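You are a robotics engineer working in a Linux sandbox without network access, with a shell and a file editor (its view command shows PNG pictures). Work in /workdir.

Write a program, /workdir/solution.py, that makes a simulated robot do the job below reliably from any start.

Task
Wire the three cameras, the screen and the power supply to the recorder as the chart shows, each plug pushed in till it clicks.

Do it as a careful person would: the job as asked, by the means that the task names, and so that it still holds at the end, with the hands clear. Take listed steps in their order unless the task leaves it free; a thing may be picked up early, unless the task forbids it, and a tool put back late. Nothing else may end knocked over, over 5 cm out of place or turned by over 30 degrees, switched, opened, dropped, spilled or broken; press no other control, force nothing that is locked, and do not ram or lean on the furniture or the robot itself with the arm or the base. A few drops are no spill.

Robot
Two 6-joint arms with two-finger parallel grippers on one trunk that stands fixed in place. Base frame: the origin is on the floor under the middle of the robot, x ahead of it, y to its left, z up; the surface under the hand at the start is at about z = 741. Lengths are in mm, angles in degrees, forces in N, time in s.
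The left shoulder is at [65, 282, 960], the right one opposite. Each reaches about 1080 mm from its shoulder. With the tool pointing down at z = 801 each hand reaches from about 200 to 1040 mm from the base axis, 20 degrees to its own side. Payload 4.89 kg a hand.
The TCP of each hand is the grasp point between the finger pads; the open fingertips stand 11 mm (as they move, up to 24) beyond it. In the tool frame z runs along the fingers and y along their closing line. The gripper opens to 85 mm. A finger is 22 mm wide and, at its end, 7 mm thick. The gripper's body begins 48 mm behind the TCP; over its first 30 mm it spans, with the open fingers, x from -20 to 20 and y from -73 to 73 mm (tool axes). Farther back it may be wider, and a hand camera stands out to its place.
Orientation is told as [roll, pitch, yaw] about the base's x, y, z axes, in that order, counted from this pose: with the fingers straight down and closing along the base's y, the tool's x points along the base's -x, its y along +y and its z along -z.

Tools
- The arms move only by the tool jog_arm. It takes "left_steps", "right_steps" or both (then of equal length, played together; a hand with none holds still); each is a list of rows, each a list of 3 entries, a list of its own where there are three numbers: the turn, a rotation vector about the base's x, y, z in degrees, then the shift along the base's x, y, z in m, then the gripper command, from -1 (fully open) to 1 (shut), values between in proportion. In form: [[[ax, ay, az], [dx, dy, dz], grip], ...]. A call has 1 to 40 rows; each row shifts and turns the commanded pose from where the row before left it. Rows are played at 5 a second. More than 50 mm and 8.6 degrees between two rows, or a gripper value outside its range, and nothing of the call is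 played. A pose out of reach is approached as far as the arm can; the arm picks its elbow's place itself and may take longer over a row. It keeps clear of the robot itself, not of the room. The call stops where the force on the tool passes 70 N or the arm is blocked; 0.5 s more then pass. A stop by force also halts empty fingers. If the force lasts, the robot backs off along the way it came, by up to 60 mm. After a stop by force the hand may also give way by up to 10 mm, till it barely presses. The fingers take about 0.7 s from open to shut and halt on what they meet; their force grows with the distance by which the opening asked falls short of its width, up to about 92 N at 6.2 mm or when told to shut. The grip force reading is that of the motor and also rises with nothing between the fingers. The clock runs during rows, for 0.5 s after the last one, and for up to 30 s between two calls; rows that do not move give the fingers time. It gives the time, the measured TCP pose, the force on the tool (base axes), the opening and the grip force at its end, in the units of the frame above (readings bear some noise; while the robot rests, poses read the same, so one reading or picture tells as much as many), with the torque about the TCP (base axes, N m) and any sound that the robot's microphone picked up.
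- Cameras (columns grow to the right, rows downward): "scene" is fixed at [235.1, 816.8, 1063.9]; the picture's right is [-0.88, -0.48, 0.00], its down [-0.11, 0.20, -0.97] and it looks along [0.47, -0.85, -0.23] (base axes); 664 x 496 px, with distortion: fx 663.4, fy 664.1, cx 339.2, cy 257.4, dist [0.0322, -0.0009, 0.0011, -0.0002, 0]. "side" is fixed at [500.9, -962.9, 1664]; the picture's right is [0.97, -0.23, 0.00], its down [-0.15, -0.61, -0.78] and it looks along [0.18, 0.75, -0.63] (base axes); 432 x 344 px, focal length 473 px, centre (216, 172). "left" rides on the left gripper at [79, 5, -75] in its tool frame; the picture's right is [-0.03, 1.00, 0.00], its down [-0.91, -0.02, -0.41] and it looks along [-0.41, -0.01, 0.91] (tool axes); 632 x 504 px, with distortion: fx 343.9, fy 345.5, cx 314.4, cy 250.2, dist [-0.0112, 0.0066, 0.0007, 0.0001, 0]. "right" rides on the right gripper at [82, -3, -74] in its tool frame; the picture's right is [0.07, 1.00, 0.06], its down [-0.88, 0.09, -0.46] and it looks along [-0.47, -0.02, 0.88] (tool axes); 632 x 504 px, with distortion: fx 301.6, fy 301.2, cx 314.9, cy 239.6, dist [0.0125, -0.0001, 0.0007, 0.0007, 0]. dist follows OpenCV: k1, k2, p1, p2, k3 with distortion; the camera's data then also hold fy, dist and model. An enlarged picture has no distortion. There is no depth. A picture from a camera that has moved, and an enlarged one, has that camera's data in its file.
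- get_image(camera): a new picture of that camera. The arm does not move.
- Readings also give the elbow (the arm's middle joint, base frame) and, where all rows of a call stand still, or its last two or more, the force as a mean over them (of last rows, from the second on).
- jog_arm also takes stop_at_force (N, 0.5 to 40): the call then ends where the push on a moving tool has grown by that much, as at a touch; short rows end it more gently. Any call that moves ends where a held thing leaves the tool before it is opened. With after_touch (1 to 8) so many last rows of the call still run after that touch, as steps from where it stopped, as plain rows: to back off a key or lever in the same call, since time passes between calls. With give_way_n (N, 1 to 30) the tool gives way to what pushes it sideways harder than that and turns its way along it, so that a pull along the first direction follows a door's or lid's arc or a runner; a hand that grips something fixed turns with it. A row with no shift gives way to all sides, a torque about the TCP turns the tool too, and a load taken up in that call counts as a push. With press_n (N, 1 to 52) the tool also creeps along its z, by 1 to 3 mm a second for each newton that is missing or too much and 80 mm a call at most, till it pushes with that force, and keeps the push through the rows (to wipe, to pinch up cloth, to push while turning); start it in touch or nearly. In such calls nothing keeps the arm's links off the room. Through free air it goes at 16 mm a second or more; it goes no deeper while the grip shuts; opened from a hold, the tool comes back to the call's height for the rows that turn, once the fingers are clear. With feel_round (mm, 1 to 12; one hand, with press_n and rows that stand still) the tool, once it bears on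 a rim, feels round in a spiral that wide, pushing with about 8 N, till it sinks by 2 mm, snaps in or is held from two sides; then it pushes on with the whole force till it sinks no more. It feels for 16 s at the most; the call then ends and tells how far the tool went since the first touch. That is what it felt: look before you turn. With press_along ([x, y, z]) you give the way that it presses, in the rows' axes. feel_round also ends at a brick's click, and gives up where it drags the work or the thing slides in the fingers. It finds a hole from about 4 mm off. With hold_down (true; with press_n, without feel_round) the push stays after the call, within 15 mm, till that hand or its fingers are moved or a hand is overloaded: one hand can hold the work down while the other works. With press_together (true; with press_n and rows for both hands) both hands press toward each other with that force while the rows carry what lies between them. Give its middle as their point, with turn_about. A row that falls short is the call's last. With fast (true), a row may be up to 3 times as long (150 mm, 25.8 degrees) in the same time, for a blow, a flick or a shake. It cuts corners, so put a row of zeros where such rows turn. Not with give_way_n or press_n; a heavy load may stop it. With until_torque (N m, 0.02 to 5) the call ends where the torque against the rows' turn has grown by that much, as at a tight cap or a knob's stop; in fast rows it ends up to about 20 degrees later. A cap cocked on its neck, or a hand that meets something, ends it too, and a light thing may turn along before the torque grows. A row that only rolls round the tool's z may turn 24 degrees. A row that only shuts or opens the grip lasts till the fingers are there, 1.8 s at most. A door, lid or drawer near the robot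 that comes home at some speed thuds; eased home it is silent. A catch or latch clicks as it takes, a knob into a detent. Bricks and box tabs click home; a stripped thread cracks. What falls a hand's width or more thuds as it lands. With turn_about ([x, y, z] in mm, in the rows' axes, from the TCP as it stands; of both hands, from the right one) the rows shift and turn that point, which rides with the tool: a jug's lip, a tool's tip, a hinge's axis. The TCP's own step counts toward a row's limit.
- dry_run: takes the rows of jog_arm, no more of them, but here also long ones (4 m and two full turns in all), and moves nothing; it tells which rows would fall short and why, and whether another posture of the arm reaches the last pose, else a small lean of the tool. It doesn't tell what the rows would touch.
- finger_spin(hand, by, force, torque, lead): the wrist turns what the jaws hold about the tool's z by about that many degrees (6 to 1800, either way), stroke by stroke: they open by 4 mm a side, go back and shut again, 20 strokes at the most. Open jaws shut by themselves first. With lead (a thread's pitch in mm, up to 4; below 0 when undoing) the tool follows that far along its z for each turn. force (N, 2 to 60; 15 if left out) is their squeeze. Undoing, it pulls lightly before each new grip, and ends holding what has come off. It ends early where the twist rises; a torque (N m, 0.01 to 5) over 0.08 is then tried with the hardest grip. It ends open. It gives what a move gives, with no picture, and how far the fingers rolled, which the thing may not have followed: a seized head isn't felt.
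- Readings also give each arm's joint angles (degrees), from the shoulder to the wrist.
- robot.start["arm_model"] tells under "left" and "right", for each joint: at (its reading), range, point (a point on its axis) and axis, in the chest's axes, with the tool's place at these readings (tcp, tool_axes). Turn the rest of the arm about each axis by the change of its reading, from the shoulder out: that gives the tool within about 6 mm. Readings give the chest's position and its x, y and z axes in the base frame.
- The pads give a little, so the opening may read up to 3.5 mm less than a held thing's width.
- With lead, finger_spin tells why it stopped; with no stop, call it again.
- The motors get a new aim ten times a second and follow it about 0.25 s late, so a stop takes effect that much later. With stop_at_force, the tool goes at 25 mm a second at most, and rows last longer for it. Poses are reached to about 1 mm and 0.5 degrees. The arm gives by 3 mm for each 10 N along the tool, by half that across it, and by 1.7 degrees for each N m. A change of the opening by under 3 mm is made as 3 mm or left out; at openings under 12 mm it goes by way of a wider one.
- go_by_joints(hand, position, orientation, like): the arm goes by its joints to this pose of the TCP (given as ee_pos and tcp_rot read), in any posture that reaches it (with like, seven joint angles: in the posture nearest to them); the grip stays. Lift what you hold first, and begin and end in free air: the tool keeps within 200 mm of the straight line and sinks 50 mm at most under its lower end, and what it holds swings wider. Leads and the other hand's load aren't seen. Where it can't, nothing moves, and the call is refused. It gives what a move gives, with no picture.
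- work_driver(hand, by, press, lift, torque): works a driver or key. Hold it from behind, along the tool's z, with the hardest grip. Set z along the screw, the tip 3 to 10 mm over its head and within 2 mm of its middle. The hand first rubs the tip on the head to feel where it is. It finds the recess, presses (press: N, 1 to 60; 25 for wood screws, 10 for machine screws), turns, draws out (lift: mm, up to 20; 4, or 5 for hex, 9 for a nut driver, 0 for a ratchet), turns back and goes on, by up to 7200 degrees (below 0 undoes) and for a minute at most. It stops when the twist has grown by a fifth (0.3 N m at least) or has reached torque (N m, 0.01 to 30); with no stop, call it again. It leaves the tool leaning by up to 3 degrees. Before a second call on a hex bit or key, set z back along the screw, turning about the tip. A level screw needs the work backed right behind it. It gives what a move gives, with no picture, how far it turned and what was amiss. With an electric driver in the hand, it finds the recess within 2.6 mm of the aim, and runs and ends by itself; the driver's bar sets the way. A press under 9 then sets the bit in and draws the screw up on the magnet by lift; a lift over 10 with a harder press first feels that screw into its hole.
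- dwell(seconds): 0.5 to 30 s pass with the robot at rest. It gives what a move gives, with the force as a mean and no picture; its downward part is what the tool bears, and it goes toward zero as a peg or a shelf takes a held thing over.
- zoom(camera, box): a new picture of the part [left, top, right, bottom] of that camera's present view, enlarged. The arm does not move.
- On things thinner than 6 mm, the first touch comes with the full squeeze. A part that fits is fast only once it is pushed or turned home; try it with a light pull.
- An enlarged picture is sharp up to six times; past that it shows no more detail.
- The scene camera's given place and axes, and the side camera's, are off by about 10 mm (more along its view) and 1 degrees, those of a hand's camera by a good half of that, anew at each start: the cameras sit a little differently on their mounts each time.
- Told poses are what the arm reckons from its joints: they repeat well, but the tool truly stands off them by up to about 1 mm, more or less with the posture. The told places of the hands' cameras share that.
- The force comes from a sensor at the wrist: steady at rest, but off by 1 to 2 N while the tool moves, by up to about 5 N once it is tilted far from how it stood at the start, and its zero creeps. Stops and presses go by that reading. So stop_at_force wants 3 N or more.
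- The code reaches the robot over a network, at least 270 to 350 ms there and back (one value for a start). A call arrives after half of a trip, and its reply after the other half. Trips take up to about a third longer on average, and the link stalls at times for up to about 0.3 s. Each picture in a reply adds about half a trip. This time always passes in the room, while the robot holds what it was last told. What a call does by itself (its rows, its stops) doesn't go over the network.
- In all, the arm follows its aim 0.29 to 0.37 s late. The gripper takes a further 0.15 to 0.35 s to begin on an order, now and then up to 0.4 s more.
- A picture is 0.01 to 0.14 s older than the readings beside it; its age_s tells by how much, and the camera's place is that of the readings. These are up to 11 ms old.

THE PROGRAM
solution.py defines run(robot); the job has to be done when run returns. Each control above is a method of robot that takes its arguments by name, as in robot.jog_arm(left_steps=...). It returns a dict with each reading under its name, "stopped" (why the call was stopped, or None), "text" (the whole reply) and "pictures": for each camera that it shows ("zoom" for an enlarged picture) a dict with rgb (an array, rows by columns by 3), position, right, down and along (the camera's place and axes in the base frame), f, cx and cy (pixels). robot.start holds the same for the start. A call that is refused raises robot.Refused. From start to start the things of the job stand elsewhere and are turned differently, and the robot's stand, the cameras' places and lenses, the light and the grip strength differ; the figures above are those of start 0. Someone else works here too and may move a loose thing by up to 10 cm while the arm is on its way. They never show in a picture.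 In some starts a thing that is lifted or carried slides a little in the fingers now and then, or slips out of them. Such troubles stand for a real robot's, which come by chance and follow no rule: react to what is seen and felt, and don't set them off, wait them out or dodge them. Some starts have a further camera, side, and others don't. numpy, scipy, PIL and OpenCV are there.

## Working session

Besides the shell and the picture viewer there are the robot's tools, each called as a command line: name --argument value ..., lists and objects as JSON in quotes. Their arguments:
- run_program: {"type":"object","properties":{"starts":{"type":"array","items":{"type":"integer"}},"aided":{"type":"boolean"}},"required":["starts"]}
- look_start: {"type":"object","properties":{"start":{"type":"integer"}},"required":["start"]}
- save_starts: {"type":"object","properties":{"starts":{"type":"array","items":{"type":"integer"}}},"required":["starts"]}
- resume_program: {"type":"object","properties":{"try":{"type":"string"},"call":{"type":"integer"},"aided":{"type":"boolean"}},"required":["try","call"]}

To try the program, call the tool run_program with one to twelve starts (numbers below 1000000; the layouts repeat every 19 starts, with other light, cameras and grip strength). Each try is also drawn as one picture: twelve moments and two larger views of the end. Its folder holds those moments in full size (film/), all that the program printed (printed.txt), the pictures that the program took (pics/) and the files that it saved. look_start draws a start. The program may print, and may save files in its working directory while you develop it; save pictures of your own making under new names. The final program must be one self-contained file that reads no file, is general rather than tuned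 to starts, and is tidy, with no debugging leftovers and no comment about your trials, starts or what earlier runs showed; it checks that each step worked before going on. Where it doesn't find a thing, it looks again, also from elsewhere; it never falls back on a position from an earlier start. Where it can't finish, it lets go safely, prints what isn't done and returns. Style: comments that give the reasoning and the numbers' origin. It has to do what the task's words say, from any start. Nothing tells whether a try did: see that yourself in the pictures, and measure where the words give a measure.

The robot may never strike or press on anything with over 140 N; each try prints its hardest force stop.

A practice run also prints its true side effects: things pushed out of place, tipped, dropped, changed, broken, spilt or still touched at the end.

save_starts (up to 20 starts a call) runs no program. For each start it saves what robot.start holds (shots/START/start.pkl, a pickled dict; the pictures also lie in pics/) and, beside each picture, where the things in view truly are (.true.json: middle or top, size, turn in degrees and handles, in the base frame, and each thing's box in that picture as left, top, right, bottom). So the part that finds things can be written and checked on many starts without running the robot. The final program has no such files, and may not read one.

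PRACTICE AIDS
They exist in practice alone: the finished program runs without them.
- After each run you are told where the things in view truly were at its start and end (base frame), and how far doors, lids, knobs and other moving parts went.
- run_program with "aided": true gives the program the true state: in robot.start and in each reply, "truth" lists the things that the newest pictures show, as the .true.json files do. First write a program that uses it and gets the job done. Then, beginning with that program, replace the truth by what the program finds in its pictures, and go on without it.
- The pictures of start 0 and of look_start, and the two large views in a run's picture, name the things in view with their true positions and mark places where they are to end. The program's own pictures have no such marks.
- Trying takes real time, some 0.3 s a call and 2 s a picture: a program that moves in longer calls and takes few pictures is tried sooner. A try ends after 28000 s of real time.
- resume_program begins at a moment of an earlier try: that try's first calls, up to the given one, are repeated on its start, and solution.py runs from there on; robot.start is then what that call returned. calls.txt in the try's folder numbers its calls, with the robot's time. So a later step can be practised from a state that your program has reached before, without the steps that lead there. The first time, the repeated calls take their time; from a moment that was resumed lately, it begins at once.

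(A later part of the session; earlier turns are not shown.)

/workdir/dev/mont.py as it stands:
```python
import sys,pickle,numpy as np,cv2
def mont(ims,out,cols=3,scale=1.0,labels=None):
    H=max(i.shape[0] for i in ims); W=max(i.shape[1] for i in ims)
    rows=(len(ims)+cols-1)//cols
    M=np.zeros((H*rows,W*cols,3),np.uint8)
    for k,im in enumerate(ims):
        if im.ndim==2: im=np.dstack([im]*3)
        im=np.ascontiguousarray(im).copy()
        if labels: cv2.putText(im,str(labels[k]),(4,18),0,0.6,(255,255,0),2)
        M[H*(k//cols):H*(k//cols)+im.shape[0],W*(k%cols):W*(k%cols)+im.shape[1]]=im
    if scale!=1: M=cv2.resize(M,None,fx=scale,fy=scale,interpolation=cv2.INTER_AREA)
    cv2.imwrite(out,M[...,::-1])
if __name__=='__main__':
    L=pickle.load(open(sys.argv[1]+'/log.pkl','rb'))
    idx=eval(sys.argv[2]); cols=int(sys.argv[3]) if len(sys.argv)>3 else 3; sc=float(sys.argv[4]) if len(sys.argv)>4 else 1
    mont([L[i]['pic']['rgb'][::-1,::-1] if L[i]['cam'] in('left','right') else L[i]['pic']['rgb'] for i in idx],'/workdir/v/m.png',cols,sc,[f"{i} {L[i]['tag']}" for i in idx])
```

```bash
cd /workdir && cat src/d_plugs.py && cat dev/hook.py dev/rec.py dev/vp.py dev/ed.py
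```

```text
# ---------------------------------------------------------------- seeing plugs
# A plug's pose is (middle of its body, axes), with x toward its nose and z out of a broad face.

TABLE_TINT = np.array([1.0, 0.96, 0.79])  # the table's colour when the black lead is grey
BOOT_LENGTH = 10.0                        # the cone between body and cord, 9 to 6 mm thick
ON_TABLE, IN_FINGERS = [0, 1, 5], [1, 2, 4]  # what is free of x, y, z, roll, pitch, yaw


def unit(vectors):
    return vectors / np.linalg.norm(vectors, axis=-1, keepdims=True)


def placed(pose, points):
    return pose[0] + np.asarray(points) @ pose[1].T


def composed(pose, inner):
    return placed(pose, inner[0]), pose[1] @ inner[1]


def inverted(pose):
    return -pose[0] @ pose[1], pose[1].T


def nudged(pose, freedoms, amounts):
    change = np.zeros(6)
    change[freedoms] = amounts
    return composed(pose, (change[:3], turned(*change[3:])))


def disc(diameter):
    return cv2.getStructuringElement(cv2.MORPH_ELLIPSE, (diameter, diameter))


@lru_cache(maxsize=None)
def plug_parts(kind):
    """Points on a plug's convex parts: the body, its edges rounded, and the boot running into the cord."""
    ways = unit(np.random.default_rng(0).normal(size=(600, 3)))
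    body = np.sign(ways) * (np.array(kind.body) / 2 - 2) + 2 * ways
    boot = [(-kind.body[0] / 2 - back, radius * np.cos(angle), radius * np.sin(angle))
            for back, radius in ((0, 4.5), (BOOT_LENGTH + 5, 2.3)) for angle in np.radians(range(0, 360, 15))]
    return body, np.array(boot)


def outline(kind, pose, view):
    """Points a mm apart on a plug's silhouette, and their outward normals, in the plug's axes."""
    eye = placed(inverted(pose), view.eye)

    def flat(points):  # the picture, scaled to mm at the plug
        return np.float32(view.project(placed(pose, points)) * np.linalg.norm(eye) / view.picture["f"])

    hulls = [part[cv2.convexHull(flat(part), returnPoints=False)[:, 0]] for part in plug_parts(kind)]
    pieces = []
    for hull, other in zip(hulls, map(flat, hulls[::-1])):
        loop = np.vstack([hull, hull[:1]])
        run = np.append(0, np.cumsum(np.linalg.norm(np.diff(flat(loop), axis=0), axis=1)))
        behind, points, beyond = (np.stack([np.interp(np.arange(0.5, run[-1] - 0.5) + lead, run, column)
                                            for column in loop.T], axis=1) for lead in (-0.3, 0, 0.3))
        normals = unit(np.cross(beyond - behind, points - eye))
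        normals *= np.sign(np.sum(normals * (points - hull.mean(axis=0)), axis=1, keepdims=True))
        free = [cv2.pointPolygonTest(other, pixel.tolist(), True) < -0.7 for pixel in flat(points)]
        pieces.append(np.stack([points, normals])[:, free])
    return np.concatenate(pieces, axis=1)


def likeness(view, mask, kind, pose, shifts=np.zeros((1, 3)), gap=1.0):
    """For each shift, the share of the outline with the plug's colour inside it and none outside."""
    points, normals = outline(kind, pose, view)[:, ::2]
    core, inside, outside = (lookup(mask, view.project(placed(pose, spots + shifts[:, None])))
                             for spots in (points / 2, points - gap * normals, points + gap * normals))
    return (inside * (1 - outside)).mean(axis=1) * core.mean(axis=1)


def search_pose(view, mask, kind, pose, freedoms, reaches, step, angles):
    """The likeliest pose on a coarse grid of two shifts and one turn."""
    spots = list(product(*(np.arange(-reach, reach + 0.1, step) for reach in reaches)))
    shifts = np.zeros((len(spots), 3))
    shifts[:, freedoms[:2]] = spots
    best = []
    for angle in angles:
        trial = nudged(pose, freedoms[2], angle)
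        scores = likeness(view, mask, kind, trial, shifts, gap=step)
        best.append((scores.max(), nudged(trial, [0, 1, 2], shifts[scores.argmax()])))
    return max(best, key=lambda scored: scored[0])[1]


def fit_pose(view, mask, kind, pose, freedoms):
    """Draw the outline onto the mask's edges, then onto the picture's, which no threshold shifts."""
    channels = cv2.split(cv2.GaussianBlur(view.rgb.astype(np.float32), (0, 0), 0.8))
    pixel = np.linalg.norm(pose[0] - view.eye) / view.picture["f"]
    for images, reach in (([mask], 2.5), ([mask], 1.5), (channels, 0.6), (channels, 0.4)):
        points, normals = outline(kind, pose, view)
        steps = np.arange(-reach - 2 * pixel, reach + 2 * pixel, pixel / 4)
        pixels = view.project(placed(pose, points[:, None] + steps[:, None] * normals[:, None]))
        slopes = [ndimage.gaussian_filter1d(lookup(image, pixels), 4, order=1, mode="nearest") for image in images]
        strength = -slopes[0] if len(images) == 1 else np.linalg.norm(slopes, axis=0)
        weights = np.clip(strength.max(axis=1) / (np.percentile(strength.max(axis=1), 80) + 1e-6), 0, 0.5) * 2
        edges = pixels[np.arange(len(points)), strength.argmax(axis=1)]
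        outward = unit(pixels[:, -1] - pixels[:, 0]) * (pixel * weights)[:, None]

        def misses(amounts):
            seen = view.project(placed(nudged(pose, freedoms, amounts), points))
            return np.append(np.sum((seen - edges) * outward, axis=1), 0.02 * amounts)

        fit = least_squares(misses, np.zeros(len(freedoms)), loss="cauchy", f_scale=reach / 4)
        pose = nudged(pose, freedoms, fit.x)
    return pose


def balance(view, table):
    """The picture scaled to the table's colour, taken from the brighter half of some of its points."""
    seen = view.sample(table).reshape(-1, 3)
    brightness = seen.sum(axis=1)
    ground = np.median(seen[brightness >= np.median(brightness)], axis=0)
    return cv2.GaussianBlur(view.rgb.astype(np.float32), (0, 0), 0.8) / (ground + 1) * TABLE_TINT


class Patch:
    """A part of the table seen from above, with maps of it that have a pixel to the mm."""

    LEVEL = 7.0  # the height of a lying plug's axis

    def __init__(self, hand, row, middle, width, depth):
        self.row = row
        middle = row.point(row.along(middle), row.before(middle), self.LEVEL)
        self.grid = plane_grid(middle, -leftward(row.heading), -ahead(row.heading), width, depth, 1)
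        self.view = hand.look(self.grid) or hand.look()
        self.seen = self.view.shows(self.grid) & hand.past_fingers(self.grid) & row.over_table(self.grid)
        sight = (self.view.eye - self.grid) / (self.view.eye[2] - middle[2])
        for height in (0, 35, 70):
            self.seen &= ~row.in_device(self.grid + (height - self.LEVEL) * sight)
        if not self.seen.any():
            raise Trouble("the table is out of view")
        balanced = balance(self.view, self.grid[self.seen][None, ::20])
        self.masks = {colour: np.float32(mask) for colour, mask in colour_masks(balanced).items()}
        pixels = self.view.project(self.grid)
        self.maps = {colour: cv2.morphologyEx(np.uint8((lookup(mask, pixels) > 0.5) & self.seen), cv2.MORPH_OPEN, disc(3))
                     for colour, mask in self.masks.items()}

    def cells(self, points):
        """Where points show on the maps."""
        eye, corner = self.view.eye, self.grid[0, 0]
        points = np.asarray(points)
        level = eye + (points - eye) * (corner[2] - eye[2]) / (points[..., 2:] - eye[2])
        return (corner - level) @ np.array([leftward(self.row.heading), ahead(self.row.heading)]).T

    def covered(self, kind, pose, margin):
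        """The map of one plug, grown by a margin."""
        cover = np.zeros(self.seen.shape, np.uint8)
        for part in plug_parts(kind):
            cv2.fillConvexPoly(cover, cv2.convexHull(np.round(self.cells(placed(pose, part))).astype(np.int32)), 1)
        return cv2.dilate(cover, disc(2 * margin + 1)) > 0

    def plugs(self, lead, seated):
        """Poses of the lead's plugs that lie here, the clearest first; seated ones are passed over."""
        kind, mask = lead.kind, self.masks[lead.colour]
        thickness = cv2.distanceTransform(cv2.morphologyEx(self.maps[lead.colour], cv2.MORPH_CLOSE, disc(3)),
                                          cv2.DIST_L2, 5)
        for pose in seated:
            thickness[self.covered(kind, pose, 6)] = 0
        found = []
        for _ in range(8):
            spot = np.unravel_index(thickness.argmax(), thickness.shape)
            if thickness[spot] < 4.8:  # a cord's half width is 2.5 mm, a plug's 6.5 or more
                break
            fits = []
            # A flat plug that lies on its side looks different; a squarer one tells only in the fingers.
            for roll in (0, 90) if kind.body[1] - kind.body[2] > 4 else (0,):
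                middle = self.grid[spot] + (kind.body[1 if roll else 2] / 2 - self.LEVEL) * UP
                shape = replace(kind, body=(kind.body[0], kind.body[2], kind.body[1])) if roll else kind
                pose = search_pose(self.view, mask, shape, (middle, np.eye(3)), ON_TABLE, (12, 12), 1.5, range(0, 360, 8))
                pose = fit_pose(self.view, mask, shape, pose, ON_TABLE)
                fits.append((likeness(self.view, mask, shape, pose, gap=1.5)[0] - roll / 900, nudged(pose, 3, roll)))
            score, pose = max(fits, key=lambda fit: fit[0])
            NOTE('plug', lead.colour, [round(float(f[0]), 2) for f in fits], pose[0].round(1), round(heading_of(pose[1][:, 0]), 1), level=2)  # DEV
            if score > 0.4 and all(np.linalg.norm(pose[0] - other[0]) > 10 for _, other in found):
                found.append((score, pose))
                thickness[self.covered(kind, pose, 4)] = 0
            cv2.circle(thickness, (int(spot[1]), int(spot[0])), 10, 0, -1)
        return [pose for _, pose in sorted(found, key=lambda fit: -fit[0])]

    def cord(self, lead, plug):
        """Poses every 4 mm along the cord from the boot on, as far as it can be followed."""
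        ridge = cv2.GaussianBlur(self.maps[lead.colour].astype(np.float32), (0, 0), 2.0)
        place, heading = placed(plug, [-lead.kind.body[0] / 2 - BOOT_LENGTH, 0, 0]), heading_of(plug[1][:, 0])
        poses = []
        while len(poses) < 30:
            score, heading = max((lookup(ridge, self.cells(place - np.outer([4, 4, 8, 12], ahead(heading + bend)))).mean()
                                  - abs(bend) / 400, heading + bend) for bend in range(-21, 22, 3))
            if score < 0.15:
                break
            place = place - 4 * ahead(heading)
            poses.append((place, turned(yaw=heading)))
        return poses

    def clutter(self, lead, plug):
        """Maps of all that lies here but this plug and its own cord, and of the plugs among that."""
        own = self.covered(lead.kind, plug, 2).astype(np.uint8)
        cord = [placed(plug, [-lead.kind.body[0] / 2, 0, 0])] + [place for place, _ in self.cord(lead, plug)]
        cv2.polylines(own, [np.round(self.cells(cord)).astype(np.int32)], False, 1, 9)
        maps = {**self.maps, lead.colour: self.maps[lead.colour] * (1 - own)}
        # The plug's metal nose and the shade at its foot may look black.
        maps["black"] = maps["black"] * (1 - own) * ~self.covered(lead.kind, nudged(plug, 0, lead.kind.nose[0]), 1)
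        things = [cv2.morphologyEx(each, cv2.MORPH_OPEN, disc(3)) for each in maps.values()]
        plugs = [cv2.morphologyEx(each, cv2.MORPH_OPEN, disc(9)) for each in maps.values()]
        return np.max(things, axis=0).astype(np.float32), np.max(plugs, axis=0).astype(np.float32)

# ---- development hooks
import pickle as _pickle, time as _time, traceback as _tb
np.set_printoptions(precision=2, suppress=True, linewidth=200, legacy='1.25')
_LOG = []; _NOTES = []
def NOTE(*a, level=1):
    line = f'[{len(_LOG)}] ' + ' '.join(str(x) for x in a).replace('array', '')
    _NOTES.append((level, line))
def KEEP(tag, **data):
    _KEPT.append((len(_LOG), tag, data))
_KEPT = []
def OFF(lead, pose):
    """estimate minus truth, in the plug's axes: x, y, z, pitch (abs), yaw"""
    truth = next((c['truth'] for n, k, c in _LOG[::-1] if n in ('zoom', 'get_image') and 'truth' in c), None)
    T = [t for t in truth or [] if t['name'] == lead.colour + ' plug']
    if not T: return None
    c = placed(pose, [(lead.kind.nose[0] - BOOT_LENGTH) / 2, 0, 0])
    t = min(T, key=lambda t: np.linalg.norm(c - t['centre']))
    return np.append((c - t['centre']) @ pose[1], [np.degrees(np.arcsin(pose[1][2, 0])), 90 - t['tilt'], wrapped(heading_of(pose[1][:, 0]) - t['yaw'] - 90)]).round(1).tolist()
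class _Rec:
    def __init__(s, robot): s._r = robot; s.start = robot.start; s.Refused = robot.Refused
    def __getattr__(s, name):
        def call(**kw):
            r = getattr(s._r, name)(**kw)
            c = dict(r); c['pictures'] = {k: {**p, 'rgb': cv2.imencode('.png', p['rgb'], [cv2.IMWRITE_PNG_COMPRESSION, 1])[1]} for k, p in r.get('pictures', {}).items()}
            _LOG.append((name, kw, c))
            if name == 'jog_arm':
                hs = [k[:-6] for k in kw if k.endswith('_steps')]
                extra = [l for l in r['text'].split('\n') if not l.startswith(('left_', 'right_', 'chest', 'time_s', 'right joints', 'left joints', 'stops so far', 'hardest press'))]
                extra = [l.replace('the force on the tool changed by as much as was asked', 'guard').split('; the commanded')[0] for l in extra]
                NOTE('  jog', r['time_s'], *[(h[0], r[h + '_ee_pos'], r[h + '_tcp_rot'], 'F', r[h + '_wrist_force'], 'w', r[h + '_grip_width']) for h in hs], extra, level=1 if extra and extra != ['heard: snap'] else 2)
            return r
        return call
_run = run
def run(robot):
    t0 = _time.time(); c0 = _time.process_time()
    try:
        _run(_Rec(robot))
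    except Exception:
        print(_tb.format_exc()[-1200:])
    finally:
        _pickle.dump((robot.start, _LOG, _KEPT), open('rec.pkl', 'wb'))
        open('notes.txt', 'w').write('\n'.join(l for v, l in _NOTES if v <= 1) + '\n')
        open('notes2.txt', 'w').write('\n'.join(l for v, l in _NOTES) + '\n')
        print('real', round(_time.time() - t0), 'cpu', round(_time.process_time() - c0))
import sys,pickle,glob,os; sys.path.insert(0,'/workdir/dev')
from mont import mont
import numpy as np, cv2
np.set_printoptions(precision=2, suppress=True, linewidth=200, legacy='1.25')
QUIET=[True]
def NOTE(*a,level=1):
    if not QUIET[0]: print(*a)
def KEEP(*a,**k): pass
exec(''.join(open(f).read() for f in sorted(glob.glob('/workdir/src/*.py'))))
def load(d): return pickle.load(open(glob.glob(f'/workdir/runs/{d}')[0]+'/rec.pkl','rb'))
def pic(entry):
    p=dict(list(entry[2]['pictures'].values())[0]); p['rgb']=cv2.imdecode(p['rgb'],1); return p
def up(p): return (p['rgb'] if isinstance(p,dict) else p)[::-1,::-1]
def u8(a): return np.clip(a,0,255).astype(np.uint8)
class FakeHand:
    def __init__(s,view,pose): s.view=view; s._pose=pose
    def look(s,p=None): return s.view
    def pose(s): return s._pose
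    def camera(s): return s.view
    past_fingers=Hand.past_fingers
LEADS={'black':Lead('black',('SCREEN','VIDEO')),'red':Lead('red',('POWER','12 V')),'yellow':Lead('yellow',('DOOR','1')),'blue':Lead('blue',('TILL','4')),'green':Lead('green',('STOCK','3'))}
def true_plugs(truth,colour):
    k=LEADS[colour].kind; out=[]
    for t in truth:
        if t['name']==colour+' plug':
            R=turned(yaw=t['yaw']+90); out.append((np.array(t['centre'])-R[:,0]*(k.nose[0]-BOOT_LENGTH)/2,R))
    return out
def draw_plug(im,view,kind,pose,col=(255,0,255)):
    for p in view.project(placed(pose,outline(kind,pose,view)[0])): cv2.circle(im,(int(round(p[0])),int(round(p[1]))),0 if view.picture['f']<800 else 1,col,-1)
PAL={'red':(255,0,0),'yellow':(255,255,0),'green':(0,200,0),'blue':(0,80,255),'black':(0,0,0)}
def paint(masks):
    im=np.full(next(iter(masks.values())).shape+(3,),200,np.uint8)
    for c,m in masks.items(): im[m>0]=PAL[c]
    return im
def ctx(d):
    S,L,K=load(d); r=[x for n,t,x in K if t=='row'][0]
    return S,L,K,r,Row(r['foot'],r['heading'],r['sockets'])
def lastpic(L,n):
    while not L[n-1][2]['pictures']: n-=1
    return pic(L[n-1]),L[n-1][2].get('truth')
def extract(runs,out):
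    D=[]
    for d in runs:
        S,L,K,r,row=ctx(d)
        for n,tag,x in K:
            if tag in('hold','sight','patch'):
                m=n
                while not L[m-1][2]['pictures']: m-=1
                D.append(dict(x,run=d,n=n,tag=tag,entry=L[m-1],err=r[x['hand']],row=(r['foot'],r['heading'],r['sockets'])))
    pickle.dump(D,open(out,'wb'))
def vw(x): return View(pic(x['entry']),x['err'])
# view patches: run n1 n2 ... (the last patch at or before each call number)
exec(open('/workdir/dev/rec.py').read())
ims=[];lab=[];cur=None
for a in sys.argv[1:]:
    if '_' in a: S,L,K,r,row=ctx(a); cur=a; continue
    n,tag,x=[k for k in K if k[1] in('patch','hold','sight') and k[0]<=int(a)][-1]
    v=View(lastpic(L,n)[0],r[x['hand']])
    if tag=='patch':
        m,w,d=x['args']; ims.append(u8(v.sample(plane_grid(row.point(row.along(m),row.before(m),7),-leftward(row.heading),-ahead(row.heading),d*1.25,d,320/d))))
    else: ims.append(cv2.resize(up(v.rgb),(400,320),interpolation=cv2.INTER_AREA))
    lab.append(f'{cur[9:]}:{n}')
mont(ims,'/workdir/v/a.png',4,1,lab)
def ed(f,*pairs):
    f='/workdir/'+f; s=open(f).read()
    for a,b in zip(pairs[::2],pairs[1::2]):
        assert s.count(a)==1,(s.count(a),a)
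        s=s.replace(a,b)
    open(f,'w').write(s)
def between(f,a,b,new):
    f='/workdir/'+f; s=open(f).read(); assert s.count(a)==1,(s.count(a),a); i=s.index(a); j=s.index(b,i) if b else len(s)
    open(f,'w').write(s[:i]+new+s[j:])
```

```bash
cd /workdir && ls runs | tail -20; ls runs/010_start9; cut -c1-170 runs/010_start9/notes.txt | head -110
```

```text
006_start15
007_start11
007_start12
007_start14
007_start15
007_start16
007_start2
007_start3
007_start4
007_start6
007_start9
008_start0
009_start12
009_start3
010_start14
010_start16
010_start2
010_start4
010_start6
010_start9
calls.txt
film
film.png
notes.txt
notes2.txt
pics
printed.txt
rec.pkl
solution.py
[3] lines [(402.0, ([895.,  96., 741.]), -3.2), (156.0, ([970., 110., 741.]), -3.1), (420.0, ([876.,  87., 741.]), -3.0), (198.0, ([1085.,   80.,  741.]), -2.0), (162.0, 
[9] scan 200 ['1', 'VIDEO', '12 V', 'SCREEN', 'POWER']
[15] scan -200 ['STOCK', 'TILL', 'DOOR', '4', '3', '1', '2', 'VIDEO', '12 V']
[45] calib right 3 [ 3.47  1.67 10.23 -0.3  -0.65  0.38] 0.024 [2, 3, 3, 3, 3, 3, 3, 3, 3]
[54] calib right 4 [ 4.22  1.69 10.36 -0.29 -0.67  0.38] 0.043 [2, 4, 4, 4, 4, 4, 4, 4, 4]
[64] calib right 5 [ 3.96  1.78 10.63 -0.24 -0.65  0.43] 0.08 [3, 5, 5, 5, 5, 5, 5, 5, 5]
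[74] calib right 6 [ 4.09  1.81 10.58 -0.23 -0.64  0.43] 0.094 [4, 6, 6, 6, 6, 6, 6, 6, 6]
[84] calib right 7 [ 4.22  1.71 10.62 -0.27 -0.64  0.43] 0.108 [5, 7, 7, 7, 7, 7, 7, 7, 7]
[84] both {}
[102] calib left 3 [-2.16  0.62 -7.24  0.29 -0.23  0.16] 0.016 [3, 3, 3, 3, 3]
[108] calib left 4 [-1.   -0.14 -7.12  0.36 -0.21  0.15] 0.093 [4, 4, 4, 4, 4]
[113] calib left 5 [ 0.   -0.56 -7.47  0.25 -0.36  0.07] 0.108 [5, 5, 5, 5, 4]
[119] calib left 6 [-0.83 -0.07 -7.32  0.27 -0.27  0.2 ] 0.119 [6, 6, 6, 6, 5]
[125] calib left 7 [-0.98 -0.44 -7.44  0.27 -0.24  0.21] 0.127 [7, 7, 7, 7, 6]
[125] both {'1': ([ 0.8, -0.8,  0.2]), 'VIDEO': ([ 0.7, -0.7,  0.3]), '12 V': ([ 0.7, -0.6,  0.4])}
[129] bar red ['POWER', '12 V']
[131] bar yellow ['DOOR', '1']
[133] bar green ['STOCK', '3']
[135] bar blue ['TILL', '4']
[137] bar blue [None, None]
[139] bar black ['SCREEN', 'VIDEO']
[146] == blue 4 right [ 776. -141.  755.] 12 off [-0.6, -0.4, 0.1, 0.0, 0.0, 0.0] crowd 254 clear True
[147] draw right grip [-45.   0.  17.] by [ 0. 40.  0.] -16
[150] cord width 2.9 27.9
[161] == blue 4 right [ 776. -104.  755.] -2 off [-0.2, -0.1, -0.9, 0.0, 2.0, -0.0] crowd 0 clear True
[165] width 16.9 short [-0.9  0.2 -1.2]
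[167] hold 0.91 hidden 0.0 [0.  0.  0.4] 1.8 expected [0.1, -0.2, -0.5, -14.9, 16.0, -0.4] fit [0.1, -0.1, -0.2, -16.7, 16.0, -0.4]
[169] sight 4 [0.01 0.19 0.17]
[171] stage [-3.   0.4  0.5]
[172] entered [ 4.8 -0.2  0. ] [-3.5  0.9  0. ]
[180] pushed [13.6  0.1 -0.2] [-26.3  -1.2   2.9] click 1
[190] == blue TILL right [ 782. -171.  755.] -12 off [-1.3, 0.1, 0.1, 0.0, 0.0, 0.3] crowd 0 clear True
[194] width 16.9 short [-0.6 -0.1 -1.5]
[196] hold 0.96 hidden 0.0 [0.  0.4 0.1] 1.0 expected [-0.8, 0.7, -0.1, -15.1, 15.0, 0.5] fit [-0.8, 1.1, 0.0, -16.1, 15.0, 0.5]
[198] sight TILL [0.03 0.45 0.17]
[200] stage [-2.6 -0.4  0.7]
[201] entered [ 4.7 -0.1 -0.2] [-3.6 -0.8 -0.2]
[209] pushed [12.6 -0.1 -0.2] [-26.4  -0.1   2.4] click 1
[220] == yellow 1 left [810.  -8. 755.] 10 off [-0.8, -0.4, 0.1, 0.0, 0.0, 0.3] crowd 0 clear True
[223]   jog 259.0 ('l', [800.0, -10.0, 781.9], [-0.1, -20.1, 10.3], 'F', [-0.3, -0.5, 1.1], 'w', 24.4) ['stopped in row 13 (left hand): guard']
[225] TROUBLE something is in the fingers' way
[234] == yellow 1 left [810.  -8. 755.] 10 off [-0.6, -0.3, 0.1, 0.0, 0.0, 0.2] crowd 0 clear True
[237]   jog 288.1 ('l', [798.8, -9.9, 782.1], [0.0, -20.1, 10.1], 'F', [0.2, -0.6, 0.1], 'w', 24.4) ['stopped in row 13 (left hand): guard']
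[239] TROUBLE something is in the fingers' way
[248] == yellow 1 left [810.  -8. 755.] 10 off [-0.6, -0.5, 0.1, 0.0, 0.0, 0.1] crowd 0 clear True
[251]   jog 317.9 ('l', [799.1, -9.5, 782.1], [0.0, -20.2, 10.1], 'F', [0.6, -0.4, 0.3], 'w', 24.4) ['stopped in row 13 (left hand): guard']
[253] TROUBLE something is in the fingers' way
[262] == yellow 1 left [810.  -8. 755.] 10 off [-0.7, -0.3, 0.1, 0.0, 0.0, 0.3] crowd 0 clear True
[266] width 17.2 short [ 0.6 -0.1  1. ]
[268] hold 0.96 hidden 0.0 [ 0.  -0.7  0.8] 0.9 expected [-1.1, -0.2, -0.2, -14.9, 15.0, 0.3] fit [-1.1, -0.9, 0.5, -15.8, 15.0, 0.3]
[270] sight 1 [-0.02 -0.27  0.14]
[272] stage [-3.3 -0.2 -0.4]
[273] entered [4.7 0.2 0.1] [-3.3  0.5 -1.2]
[280] pushed [12.6  0.3 -0.1] [-24.8   4.5   4.8] click 1
[291] == yellow DOOR right [817. -40. 755.] 12 off [-0.6, 0.4, 0.1, 0.0, 0.0, -0.2] crowd 0 clear False
[292] draw right grip [-37.   1.  17.] by [-40.  10.   0.] -15
[294]   jog 398.7 ('r', [779.1, -47.0, 771.4], [0.0, 0.3, 8.9], 'F', [0.1, -0.4, 0.3], 'w', 16.1) ['stopped in row 14 (right hand): guard']
[296] cord width 3.6 4.5
[307] == yellow DOOR right [790. -37. 755.] -7 off [-0.6, -0.4, 0.1, 0.0, 0.0, -0.4] crowd 0 clear True
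[311] width 16.9 short [ 0.6  0.2 -0. ]
[313] hold 0.96 hidden 0.0 [0.  0.3 0.2] 0.2 expected [-0.7, 0.4, 0.2, -15.1, 15.0, 0.2] fit [-0.7, 0.7, 0.4, -15.3, 15.0, 0.2]
[315] sight DOOR [0.01 0.19 0.11]
[317] stage [-3.2  1.   0.7]
[318] entered [ 4.8 -0.4  0. ] [-3.1  0.6  2. ]
[326] pushed [13.1 -0.3 -0.1] [-25.5  -0.2   3.1] click 1
[336] == green STOCK right [ 762. -384.  755.] -29 off [-0.5, -0.2, 0.1, 0.0, 0.0, 0.3] crowd 0 clear True
[340] width 16.9 short [ 0.3  0.3 -1. ]
[342] hold 0.94 hidden 0.0 [ 0.  -0.   0.4] 0.3 expected [-0.2, 1.0, 0.1, -15.0, 15.0, 0.1] fit [-0.2, 0.9, 0.5, -15.3, 15.0, 0.1]
[344] sight STOCK [ 0.04  0.58 -0.06]
[346] stage [-3.2  0.4  0. ]
[347] entered [ 5.1 -0.1  0. ] [-3.4  0.5  0.4]
[354] pushed [13.3 -0.2  0.1] [-22.7   0.1   2.3] click 1
[364] == green 3 right [ 817. -329.  755.] -33 off [-0.1, -0.4, 0.1, 0.0, 0.0, 0.9] crowd 81 clear False
[365] draw right grip [-37.   0.  17.] by [-50.  40.   0.] 29
[368] cord width 3.6 4.3
[379] == green 3 right [ 767. -291.  755.] -6 off [-1.0, -0.1, 0.1, 0.0, 0.0, 0.6] crowd 0 clear True
[383] width 17.2 short [ 0.3 -0.4 -1.1]
[385] hold 0.97 hidden 0.0 [-0.  -0.1  0.5] 0.8 expected [-0.5, 0.2, 0.6, -15.2, 15.0, 0.2] fit [-0.5, 0.0, 1.1, -16.0, 15.0, 0.2]
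[387] sight 3 [0.01 0.22 0.14]
[389] stage [-2.3 -0.3  0.2]
[390] entered [ 4.2  0.  -0.1] [-4.  -1.5  0. ]
[398] pushed [13.3  0.   0.2] [-24.5  -3.    2.7] click 1
[409] == black VIDEO left [848.  90. 754.] 29 off [-0.8, -0.0, 0.1, 0.0, 0.0, 0.7] crowd 0 clear False
[410] draw left grip [-37.   1.  18.] by [-50.  70.   0.] -32
[413] cord width 3.6 4.5
[424] == black VIDEO left [780. 103. 754.] -21 off [-0.3, 0.3, 0.1, 0.0, 0.0, 0.1] crowd 0 clear True
[428] width 20.8 short [ 1.9 -0.7 -0.1]
[430] hold 0.55 hidden 0.0 [ 0.1 -0.7  0.9] 0.9 expected [-0.8, 0.0, 0.4, -14.6, 15.0, 0.4] fit [-0.7, -0.7, 1.3, -15.5, 15.0, 0.4]
[432] sight VIDEO [-0.01 -0.12  0.34]
[434] stage [-2.9 -0.3 -0.6]
[435] entered [3.2 0.1 0.4] [-8.5  1.   2. ]
[441] pushed [8.4 0.1 0.3] [-29.    4.9   5.1] click 1
[451] == black SCREEN left [769. 175. 754.] 101 off [0.3, -0.5, -2.9, 0.0, 11.0, 3.0] crowd 0 clear True
[455] width 21.3 short [ 1.1 -0.3 -0.2]
[457] hold 0.5 hidden 0.07 [0.5 0.9 2.6] 11.2 expected [0.5, -0.1, -2.7, -14.9, 26.0, -0.6] fit [1.0, 0.8, 0.2, -26.1, 26.0, -0.7]
[461] stage [-3.4 -0.3  0. ]
[462] entered [ 4.2  0.4 -0.6] [-6.3  1.2  0. ]
[468] pushed [10.   0.4 -0.5] [-30.1   3.5   2.6] click 1
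[478] == red POWER left [782. 304. 754.] 44 off [-0.2, -0.1, 0.1, 0.0, 0.0, 0.2] crowd 0 clear True
[481]   jog 743.6 ('l', [774.5, 295.2, 777.5], [-0.3, -20.3, 44.1], 'F', [-1.0, -0.7, 0.6], 'w', 20.0) ['stopped in row 13 (left hand): guard']
[483] width 13.3 short [ 0.3 -0.7  3.8]
[485] hold 0.83 hidden 0.0 [-0.  -0.6  1.1] 0.1 expected [-0.2, 0.1, -0.1, -14.9, 14.0, -0.7] fit [-0.2, -0.6, 1.0, -15.0, 14.0, -0.7]
[487] sight POWER [-0.02 -0.32  0.52]
[489] stage [-2.5 -0.1 -0.2]
[490] entered [ 4.1  0.2 -0.5] [-4.   0.4 -0.4]
[496] pushed [10.5  0.1 -0.5] [-22.4   1.5   2.5] click 1
[506] == red 12 V left [832. 300. 754.] -81 off [0.9, 0.8, -3.9, 0.0, 18.0, -3.5] crowd 0 clear True
[510] width 12.7 short [-0.2 -0.1 -0.5]
[512] hold 0.91 hidden 0.37 [ 1.1 -0.8  3.9] 17.0 expected [1.0, 0.3, -5.0, -14.8, 32.0, 0.3] fit [2.3, -0.5, -0.4, -31.8, 32.0, 0.3]
[514]   jog 819.6 ('l', [829.9, 311.5, 774.4], [0.0, -20.1, -80.4], 'F', [0.0, -3.0, 0.9], 'w', 12.7) ['stopped in row 13 (left hand): guard']
```

```bash
cd /workdir && cut -c1-170 runs/010_start9/notes.txt | sed -n 111,130p; grep -n "^\[22[1-4]\]" runs/010_start9/notes2.txt | cut -c1-220;  grep -n "^\[26[3-6]\]" runs/010_start9/notes2.txt | cut -c1-220; python dev/vp.py 010_start9 220 478 506 512
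```

```text
[517] TROUBLE the plug did not go into 12 V
[520] in socket 12 V 0.0 [-12.8  -1.8   0. ]
[523] in socket 12 V 0.0 [-12.9  -1.7   0. ]
[530] == red 12 V left [834. 302. 754.] -77 off [1.2, 0.5, -4.9, 0.0, 22.0, -3.9] crowd 0 clear True
[534] width 13.3 short [-0.1  0.2 -0.1]
[536] hold 0.93 hidden 0.43 [ 1.5 -0.6  4. ] 21.3 expected [1.2, 0.2, -5.6, -15.2, 37.0, 0.1] fit [3.1, -0.4, -0.5, -36.5, 37.0, 0.0]
[540] TROUBLE the plug did not go into 12 V
[543] in socket 12 V 0.0 [-12.7  -1.6   0. ]
[546] in socket 12 V 0.0 [-12.8  -1.7   0. ]
[553] == red 12 V left [836. 304. 754.] -78 off [1.4, 0.8, -5.9, 0.0, 25.0, -5.2] crowd 0 clear True
[557] width 13.3 short [ 0.3  0.6 -0.5]
[559] hold 0.86 hidden 0.5 [ 2.2 -0.5  4.9] 23.7 expected [0.5, 0.2, -5.6, -15.1, 40.0, 0.4] fit [2.8, -0.3, 0.4, -38.8, 40.0, 0.3]
[563] TROUBLE the plug did not go into 12 V
[567] in socket TILL 0.94 [1.3 0.1 0. ]
[568] dry right [([ 833.,  -60., 1051.])]  row 1 (row 1: joint 3 at its end (1 is at the shoulder); short by 6.0 mm and 0.0 degrees; no clear posture reaches the la
[571] in socket 4 0.79 [ 0.  -0.2  0. ]
[574] in socket DOOR 0.95 [-0.2 -0.2  0. ]
[576] dry left [([ 834.,    2., 1051.])] row 2 (row 2: joint 3 at its end (1 is at the shoulder); short by 33.0 mm and 0.0 degrees; no clear posture reaches the la
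[579] in socket 1 0.96 [-0.7 -0.3  0. ]
[581] dry right [([ 835.,  -25., 1051.])]  row 2 (row 2: joint 3 at its end (1 is at the shoulder); short by 26.0 mm and 0.0 degrees; no clear posture reaches the l
329:[222]   jog 255.6 ('l', [799.3, -9.9, 834.5], [0.0, -20.1, 10.3], 'F', [0.4, -0.1, -0.3], 'w', 24.4) []
330:[223]   jog 259.0 ('l', [800.0, -10.0, 781.9], [-0.1, -20.1, 10.3], 'F', [-0.3, -0.5, 1.1], 'w', 24.4) ['stopped in row 13 (left hand): guard']
331:[224]   jog 260.4 ('l', [800.1, -9.8, 782.7], [0.0, -20.1, 10.3], 'F', [-0.1, -0.5, -0.6], 'w', 24.4) []
371:[264]   jog 343.5 ('l', [799.2, -9.7, 834.3], [-0.1, -20.1, 10.5], 'F', [0.1, -0.4, -0.2], 'w', 24.4) []
372:[265]   jog 347.0 ('l', [799.4, -9.7, 775.9], [-0.1, -20.0, 10.5], 'F', [-0.1, -0.4, -0.1], 'w', 24.4) []
373:[266]   jog 348.5 ('l', [799.4, -9.8, 776.1], [-0.1, -20.0, 10.5], 'F', [-0.2, -0.7, 0.2], 'w', 17.2) []
374:[266] width 17.2 short [ 0.6 -0.1  1. ]
```

View /workdir/v/a.png

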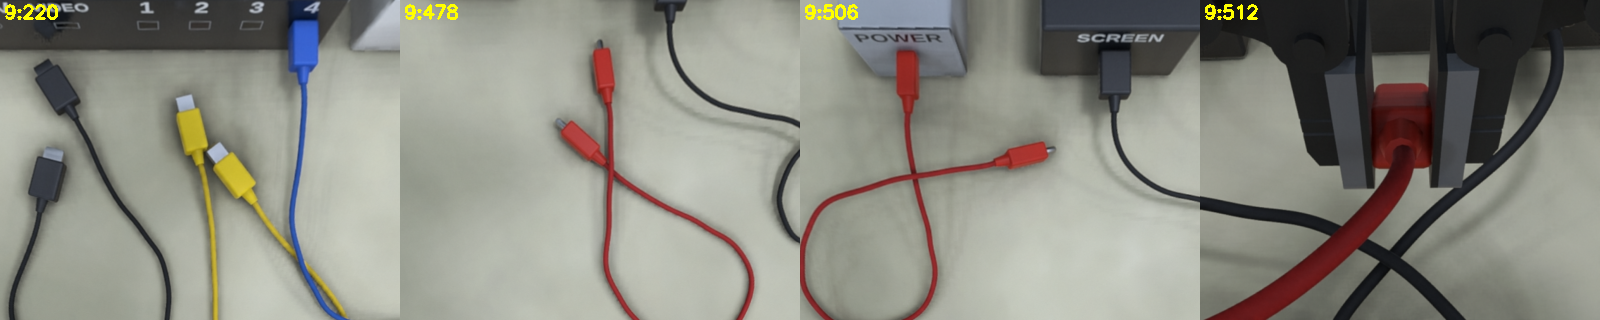

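```bash
cd /workdir && for s in 2 4 6 14 16; do echo "--- $s"; cat runs/010_start$s/printed.txt | tail -2 | cut -c1-100; grep -E "TROUBLE|==|draw|felt" runs/010_start$s/notes.txt | sed 's/ off \[[^]]*\]//' | cut -c1-100 | awk '{printf "%s | ", $0} END {print ""}' | sed 's/  */ /g; s/crowd /c/g; s/clear True//g; s/clear False/NC/g; s/\. / /g'; done
```

```text
--- 2
all ten plugs are seated
real 911 cpu 40
[144] == blue TILL right [ 764 -330 742.] 22 c0  | [173] == blue 4 right [ 683 -226 742.] 73 c0  | [201] == yellow 1 right [787 -55 742.] 2 c0  | [230] == yellow DOOR right [ 787 -119 742.] 19 c0  | [258] == green STOCK right [ 796 -508 742.] -10 c0  | [288] == green 3 right [ 769 -377 742.] -29 c0  | [318] == black VIDEO left [812 39 741.] 30 c0  | [345] == black SCREEN left [750 117 741.] 40 c0  | [372] == red POWER left [819 215 741.] -41 c0  | [399] == red 12 V left [759 163 741.] -34 c0  | 
--- 4
all ten plugs are seated
real 1204 cpu 74
[279] == blue TILL right [ 647 -106 756.] 32 c134  | [280] draw right grip [-37 1 17.] by [ 30 -30 0.] -31 | [294] == blue TILL right [ 677 -136 756.] 3 c0  | [323] == blue 4 right [674 -59 756.] 24 c0  | [353] == yellow 1 left [741 131 756.] -25 c0  | [383] == yellow DOOR left [703 61 756.] 19 c0  | [412] == green STOCK right [ 747 -289 756.] 42 c0  | [441] == green 3 right [ 759 -238 756.] 6 c42 NC | [442] draw right grip [-59 10 17.] by [-40 50 0.] -5 | [456] == green 3 right [ 725 -190 756.] 1 c0  | [486] == black VIDEO left [712 183 755.] -2 c0  | [514] == black SCREEN left [694 240 755.] -2 c0  | [540] == red POWER left [756 453 755.] 5 c0  | [567] == red 12 V left [761 325 755.] 1 c0 NC | [568] draw left grip [-41 1 18.] by [-50 -30 0.] 0 | [583] == red 12 V left [712 287 755.] -22 c0  | 
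--- 6
all ten plugs are seated
real 1021 cpu 45
[146] == blue TILL right [ 741 -155 743.] -27 c0  | [175] == blue 4 right [727 7 743.] 38 c5  | [205] == yellow 1 left [740 63 743.] -12 c267  | [206] draw left grip [-37 -1 17.] by [-10 40 0.] 10 | [223] == yellow 1 left [730 101 743.] 1 c0  | [254] == yellow DOOR right [734 38 743.] 9 c0  | [259] TROUBLE something is in the fingers' way | [266] == yellow DOOR right [736 37 743.] 11 c0  | [295] == green STOCK right [ 686 -321 743.] 34 c0  | [324] == green 3 right [ 710 -227 743.] 3 c82  | [325] draw right grip [-37 -0 17.] by [-10 60 0.] -5 | [339] == green 3 right [ 703 -163 743.] 17 c0  | [351] felt [8.1 0.3 3.3] [-0.5 0 0.1] | [372] == black SCREEN left [765 180 742.] -32 c0  | [399] == black VIDEO left [674 124 742.] -61 c0  | [426] == red POWER left [632 394 742.] 9 c0  | [453] == red 12 V left [626 229 742.] -72 c0  | 
--- 14
all ten plugs are seated
real 1236 cpu 50
[144] == blue 4 right [ 639 -210 748.] -55 c0  | [173] == blue TILL right [ 611 -318 748.] -26 c0  | [202] == yellow 1 right [693 -54 748.] -29 c0  | [231] == yellow DOOR right [ 656 -103 748.] -23 c0  | [260] == green STOCK right [ 683 -414 748.] -17 c0 NC | [261] draw right grip [-41 -1 17.] by [-50 -10 0.] 12 | [276] == green STOCK right [ 633 -421 748.] -7 c0  | [304] == green 3 right [ 662 -354 748.] 5 c21  | [305] draw right grip [-37 -1 17.] by [-20 40 0.] -11 | [320] == green 3 right [ 665 -343 748.] 14 c27 NC | [321] draw right grip [-41 0 17.] by [-30 30 0.] -19 | [336] == green 3 right [ 669 -339 748.] 22 c0 NC | [337] draw right grip [-37 -1 17.] by [-30 30 0.] -27 | [341] TROUBLE something is in the fingers' way | [348] == green 3 right [ 671 -337 748.] 22 c0 NC | [349] draw right grip [-37 0 17.] by [-30 30 0.] -27 | [364] == green 3 right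 [ 672 -337 748.] 18 c0 NC | [365] draw right grip [-37 -0 17.] by [-30 30 0.] -24 | [381] == black SCREEN left [695 119 747.] 28 c0  | [408] == black VIDEO right [701 -38 747.] 17 c0  | [436] == red POWER left [788 324 747.] -7 c0  | [463] == red 12 V left [687 225 747.] -47 c0  | [513] == green 3 right [ 640 -291 748.] 23 c0  | 
--- 16
all ten plugs are seated
real 1300 cpu 62
[137] == blue 4 right [ 606 -152 747.] -31 c0  | [167] TROUBLE the plug did not go into 4 | [180] == blue TILL right [ 611 -150 747.] -15 c0  | [185] TROUBLE something is in the fingers' way | [192] == blue TILL right [ 611 -150 747.] -13 c0  | [197] TROUBLE something is in the fingers' way | [204] == blue TILL right [ 611 -150 747.] -13 c0  | [209] TROUBLE something is in the fingers' way | [216] == yellow DOOR right [ 703 -146 747.] -10 c0  | [244] == yellow 1 right [663 -22 747.] 60 c0  | [273] == green STOCK right [ 598 -338 747.] 23 c0  | [301] == green 3 right [ 694 -335 747.] -36 c0  | [331] == black SCREEN left [681 171 746.] -8 c0  | [358] == black VIDEO left [660 67 746.] -21 c0  | [385] == red POWER left [635 307 746.] -9 c0  | [412] == red 12 V left [753 254 746.] -2 c0  | [465] == blue TILL right [ 584 -127 747.] -15 c149  | [470] TROUBLE something is in the fingers' way | [488] == blue TILL right [ 585 -124 747.] -15 c138  | [489] draw right grip [-57 -2 17.] by [ 30 -80 0.] 10 | [503] == blue TILL right [ 629 -210 747.] -1 c320  | [504] draw right grip [-40 -5 17.] by [ 0 -40 0.] -3 | [544] == blue TILL right [ 629 -204 747.] 8 c343  | [545] draw right grip [-40 -5 17.] by [ 0 -40 0.] -12 | [559] == blue TILL right [ 629 -201 747.] 12 c343  | [560] draw right grip [-40 -4 17.] by [ 0 -40 0.] -17 | [574] == blue TILL right [ 629 -238 747.] 1 c0  | [603] == blue 4 right [ 613 -179 747.]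 -1 c0  | 
```

```bash
cd /workdir && head -40 runs/010_start4/notes.txt | grep -v "^\[2[89]\|^\[3[0-9][0-9]" | cut -c1-120; echo; sed -n '/^\[339\]/,/^\[362\]/p' runs/010_start6/notes.txt | head -12| cut -c1-190; echo; sed -n '/^\[137\]/,/^\[186\]/p' runs/010_start16/notes.txt | head -20 | cut -c1-190; python dev/vp.py 010_start14 304 320 336 364 010_start16 137 143 180 488 503 544 010_start6 339 345
```

```text
[3] lines [(384.0, ([799., 205., 741.]), 1.5), (164.0, ([978., 337., 741.]), 0.9), (142.0, ([855., 246., 741.]), 1.2), (
[9] scan 200 ['VIDEO', '12 V', 'SCREEN', 'POWER']
[15] scan -200 ['TILL', 'DOOR', '3', '4', '1', '2', 'VIDEO', '12 V']
[21] scan 380 ['VIDEO', '12 V', 'SCREEN', 'POWER']
[27] scan -380 ['TILL', 'DOOR', '3', '4', '1', '2', 'VIDEO', '12 V', 'STOCK']
[54] calib right 3 [ 7.41 -1.58 -1.47 -0.13  0.14  0.31] 0.018 [3, 3, 3, 3, 3, 3, 3, 3, 0]
[63] calib right 4 [ 6.13 -1.37 -1.83 -0.11  0.13  0.3 ] 0.074 [4, 4, 4, 4, 4, 4, 4, 4, 0]
[72] calib right 5 [ 5.65 -1.29 -1.37 -0.04  0.16  0.29] 0.105 [5, 5, 5, 5, 5, 5, 5, 5, 0]
[82] calib right 6 [ 5.1  -1.6  -1.2  -0.1   0.19  0.31] 0.087 [6, 6, 6, 6, 6, 6, 6, 6, 1]
[92] calib right 7 [ 5.12 -1.85 -1.22 -0.12  0.2   0.32] 0.1 [7, 7, 7, 7, 7, 7, 7, 7, 2]
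[101] calib right 8 [ 5.21 -1.79 -1.2  -0.12  0.18  0.31] 0.089 [8, 8, 8, 8, 8, 8, 8, 8, 2]
[110] calib right 9 [ 5.17 -1.8  -1.13 -0.12  0.17  0.3 ] 0.09 [9, 9, 9, 9, 9, 9, 9, 9, 2]
[110] both {}
[125] calib left 3 [-3.03  2.42  4.58 -0.32 -0.56  0.14] 0.023 [3, 3, 3, 3]
[130] calib left 4 [-2.03  2.45  4.87 -0.32 -0.55  0.15] 0.054 [4, 4, 4, 4]
[135] calib left 5 [-2.59  2.74  5.08 -0.26 -0.43  0.06] 0.111 [5, 5, 5, 5]
[140] calib left 6 [-2.58  2.33  5.2  -0.31 -0.46 -0.02] 0.13 [6, 6, 6, 6]
[145] calib left 7 [-2.73  2.11  5.07 -0.31 -0.44 -0.01] 0.14 [7, 7, 7, 7]
[145] both {}
[151] scan 200 ['1', '2', 'VIDEO', '12 V', 'SCREEN', 'POWER']
[157] scan -200 ['STOCK', 'TILL', 'DOOR', '4', '3', '2', '1']
[180] calib right 3 [ 4.22 -0.47 -1.74 -0.06  0.17  0.2 ] 0.02 [1, 3, 3, 3, 3, 3, 3]
[187] calib right 4 [ 5.11 -1.22 -1.57 -0.02  0.23  0.23] 0.049 [1, 4, 4, 4, 4, 4, 4]
[195] calib right 5 [ 5.8  -1.34 -1.59 -0.05  0.07  0.3 ] 0.079 [2, 5, 5, 5, 5, 5, 5]
[203] calib right 6 [ 5.28 -1.61 -1.41 -0.1   0.09  0.31] 0.103 [3, 6, 6, 6, 6, 6, 6]
[211] calib right 7 [ 5.49 -1.75 -1.41 -0.12  0.07  0.31] 0.117 [4, 7, 7, 7, 7, 7, 7]
[211] both {}
[232] calib left 3 [-2.08  1.22  6.18 -0.25 -0.33 -0.1 ] 0.028 [3, 3, 3, 3, 3, 3]
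[239] calib left 4 [-3.23  2.03  6.09 -0.29 -0.37 -0.12] 0.071 [4, 4, 4, 4, 4, 4]
[246] calib left 5 [-3.23  2.14  6.32 -0.26 -0.41 -0.06] 0.083 [5, 5, 5, 5, 5, 5]
[252] calib left 6 [-3.2   2.02  6.17 -0.29 -0.4  -0.04] 0.097 [6, 6, 6, 6, 6, 5]
[258] calib left 7 [-3.05  2.14  6.27 -0.29 -0.41 -0.05] 0.104 [7, 7, 7, 7, 7, 5]
[258] both {'1': ([0.2, 0. , 1.4]), '2': ([0.3, 0.1, 1.4])}
[262] bar red ['POWER', '12 V']
[264] bar yellow ['DOOR', '1']
[266] bar green ['STOCK', '3']
[268] bar blue ['TILL', '4']
[270] bar blue [None, None]
[272] bar black ['SCREEN', 'VIDEO']
[279] == blue TILL right [ 647. -106.  756.] 32 off [-1.4, -0.2, -0.2, 0.0, 0.0, 0.2] crowd 134 clear True

[339] == green 3 right [ 703. -163.  743.] 17 off [0.2, -0.4, 0.2, 0.0, 0.0, -0.4] crowd 0 clear True
[343] width 17.3 short [-0.8 -0.4  0.2]
[345] hold 0.6 hidden 0.1 [ 0.  -1.4  0.3] 0.1 expected [0.3, 0.3, -0.1, -15.0, 15.0, 0.5] fit [0.3, -1.1, 0.2, -15.1, 15.0, 0.5]
[347] sight 3 [0.   0.14 0.16]
[349] stage [-2.7 -0.4 -0.1]
[350]   jog 511.3 ('r', [762.6, -14.7, 796.4], [-0.2, -19.9, -1.4], 'F', [-1.6, -0.8, 2.8], 'w', 16.8) ['stopped in row 4 (right hand): guard']
[350] entered [0.5 0.4 0.7] [-1.8 -1.1  3.2]
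[351]   jog 516.5 ('r', [770.6, -14.4, 799.7], [-0.5, -18.9, -2.2], 'F', [-0.3, 0.3, -0.3], 'w', 16.8) ['the right tool went since the first touch: [8.3, 0.2, 3.2]', 'stopped in row 1 (right
[351] felt [8.1 0.3 3.3] [-0.5  0.   0.1]
[361] pushed [10.1  0.   2.5] [-55.7  -5.    5.1] click 0
[372] == black SCREEN left [765. 180. 742.] -32 off [0.1, -0.5, 0.2, 0.0, 0.0, -0.4] crowd 0 clear True
[376] width 21.1 short [-0.1  0.6 -0.8]

[137] == blue 4 right [ 606. -152.  747.] -31 off [0.6, -0.7, -1.7, 0.0, 6.0, 0.5] crowd 0 clear True
[141] width 16.7 short [ 0.  -0.3 -0.5]
[143] hold 0.96 hidden 0.0 [ 0.1 -0.8  1.4] 3.5 expected [0.8, -0.0, -1.5, -15.2, 21.0, 0.4] fit [1.0, -0.8, -0.1, -18.7, 21.0, 0.4]
[145] sight 4 [ 0.01  0.18 -0.16]
[147] stage [-3.3  0.4  0.1]
[148] entered [4.1 0.4 1.4] [-4.3  1.   3.6]
[160] pushed [11.6  0.9  0.3] [-55.6   0.2   6.1] click 0
[164]   jog 173.6 ('r', [597.8, -146.1, 775.1], [0.0, -19.9, -31.4], 'F', [0.4, 0.2, 1.2], 'w', 16.7) ['stopped in row 12 (right hand): guard']
[167] TROUBLE the plug did not go into 4
[170] in socket 4 0.0 [-12.8  -2.5   0. ]
[173] in socket 4 0.0 [-12.8  -2.4   0. ]
[180] == blue TILL right [ 611. -150.  747.] -15 off [-0.4, -1.2, 0.3, 0.0, 0.0, 0.4] crowd 0 clear True
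[183]   jog 199.1 ('r', [599.2, -147.4, 775.9], [0.0, -20.0, -14.6], 'F', [0.0, -0.6, -0.2], 'w', 23.5) ['stopped in row 12 (right hand): guard']
[185] TROUBLE something is in the fingers' way
[192] == blue TILL right [ 611. -150.  747.] -13 off [0.7, -1.3, 0.3, 0.0, 0.0, -0.3] crowd 0 clear True
[195]   jog 218.3 ('r', [600.0, -146.1, 774.2], [0.1, -19.9, -13.6], 'F', [0.7, 0.0, 0.2], 'w', 23.5) ['stopped in row 13 (right hand): guard']
[197] TROUBLE something is in the fingers' way
[204] == blue TILL right [ 611. -150.  747.] -13 off [-0.5, -1.3, 0.3, 0.0, 0.0, -0.1] crowd 0 clear True
[207]   jog 237.4 ('r', [600.9, -147.2, 773.6], [0.2, -20.0, -13.0], 'F', [0.0, -0.4, 1.3], 'w', 23.5) ['stopped in row 13 (right hand): guard']
[209] TROUBLE something is in the fingers' way
```

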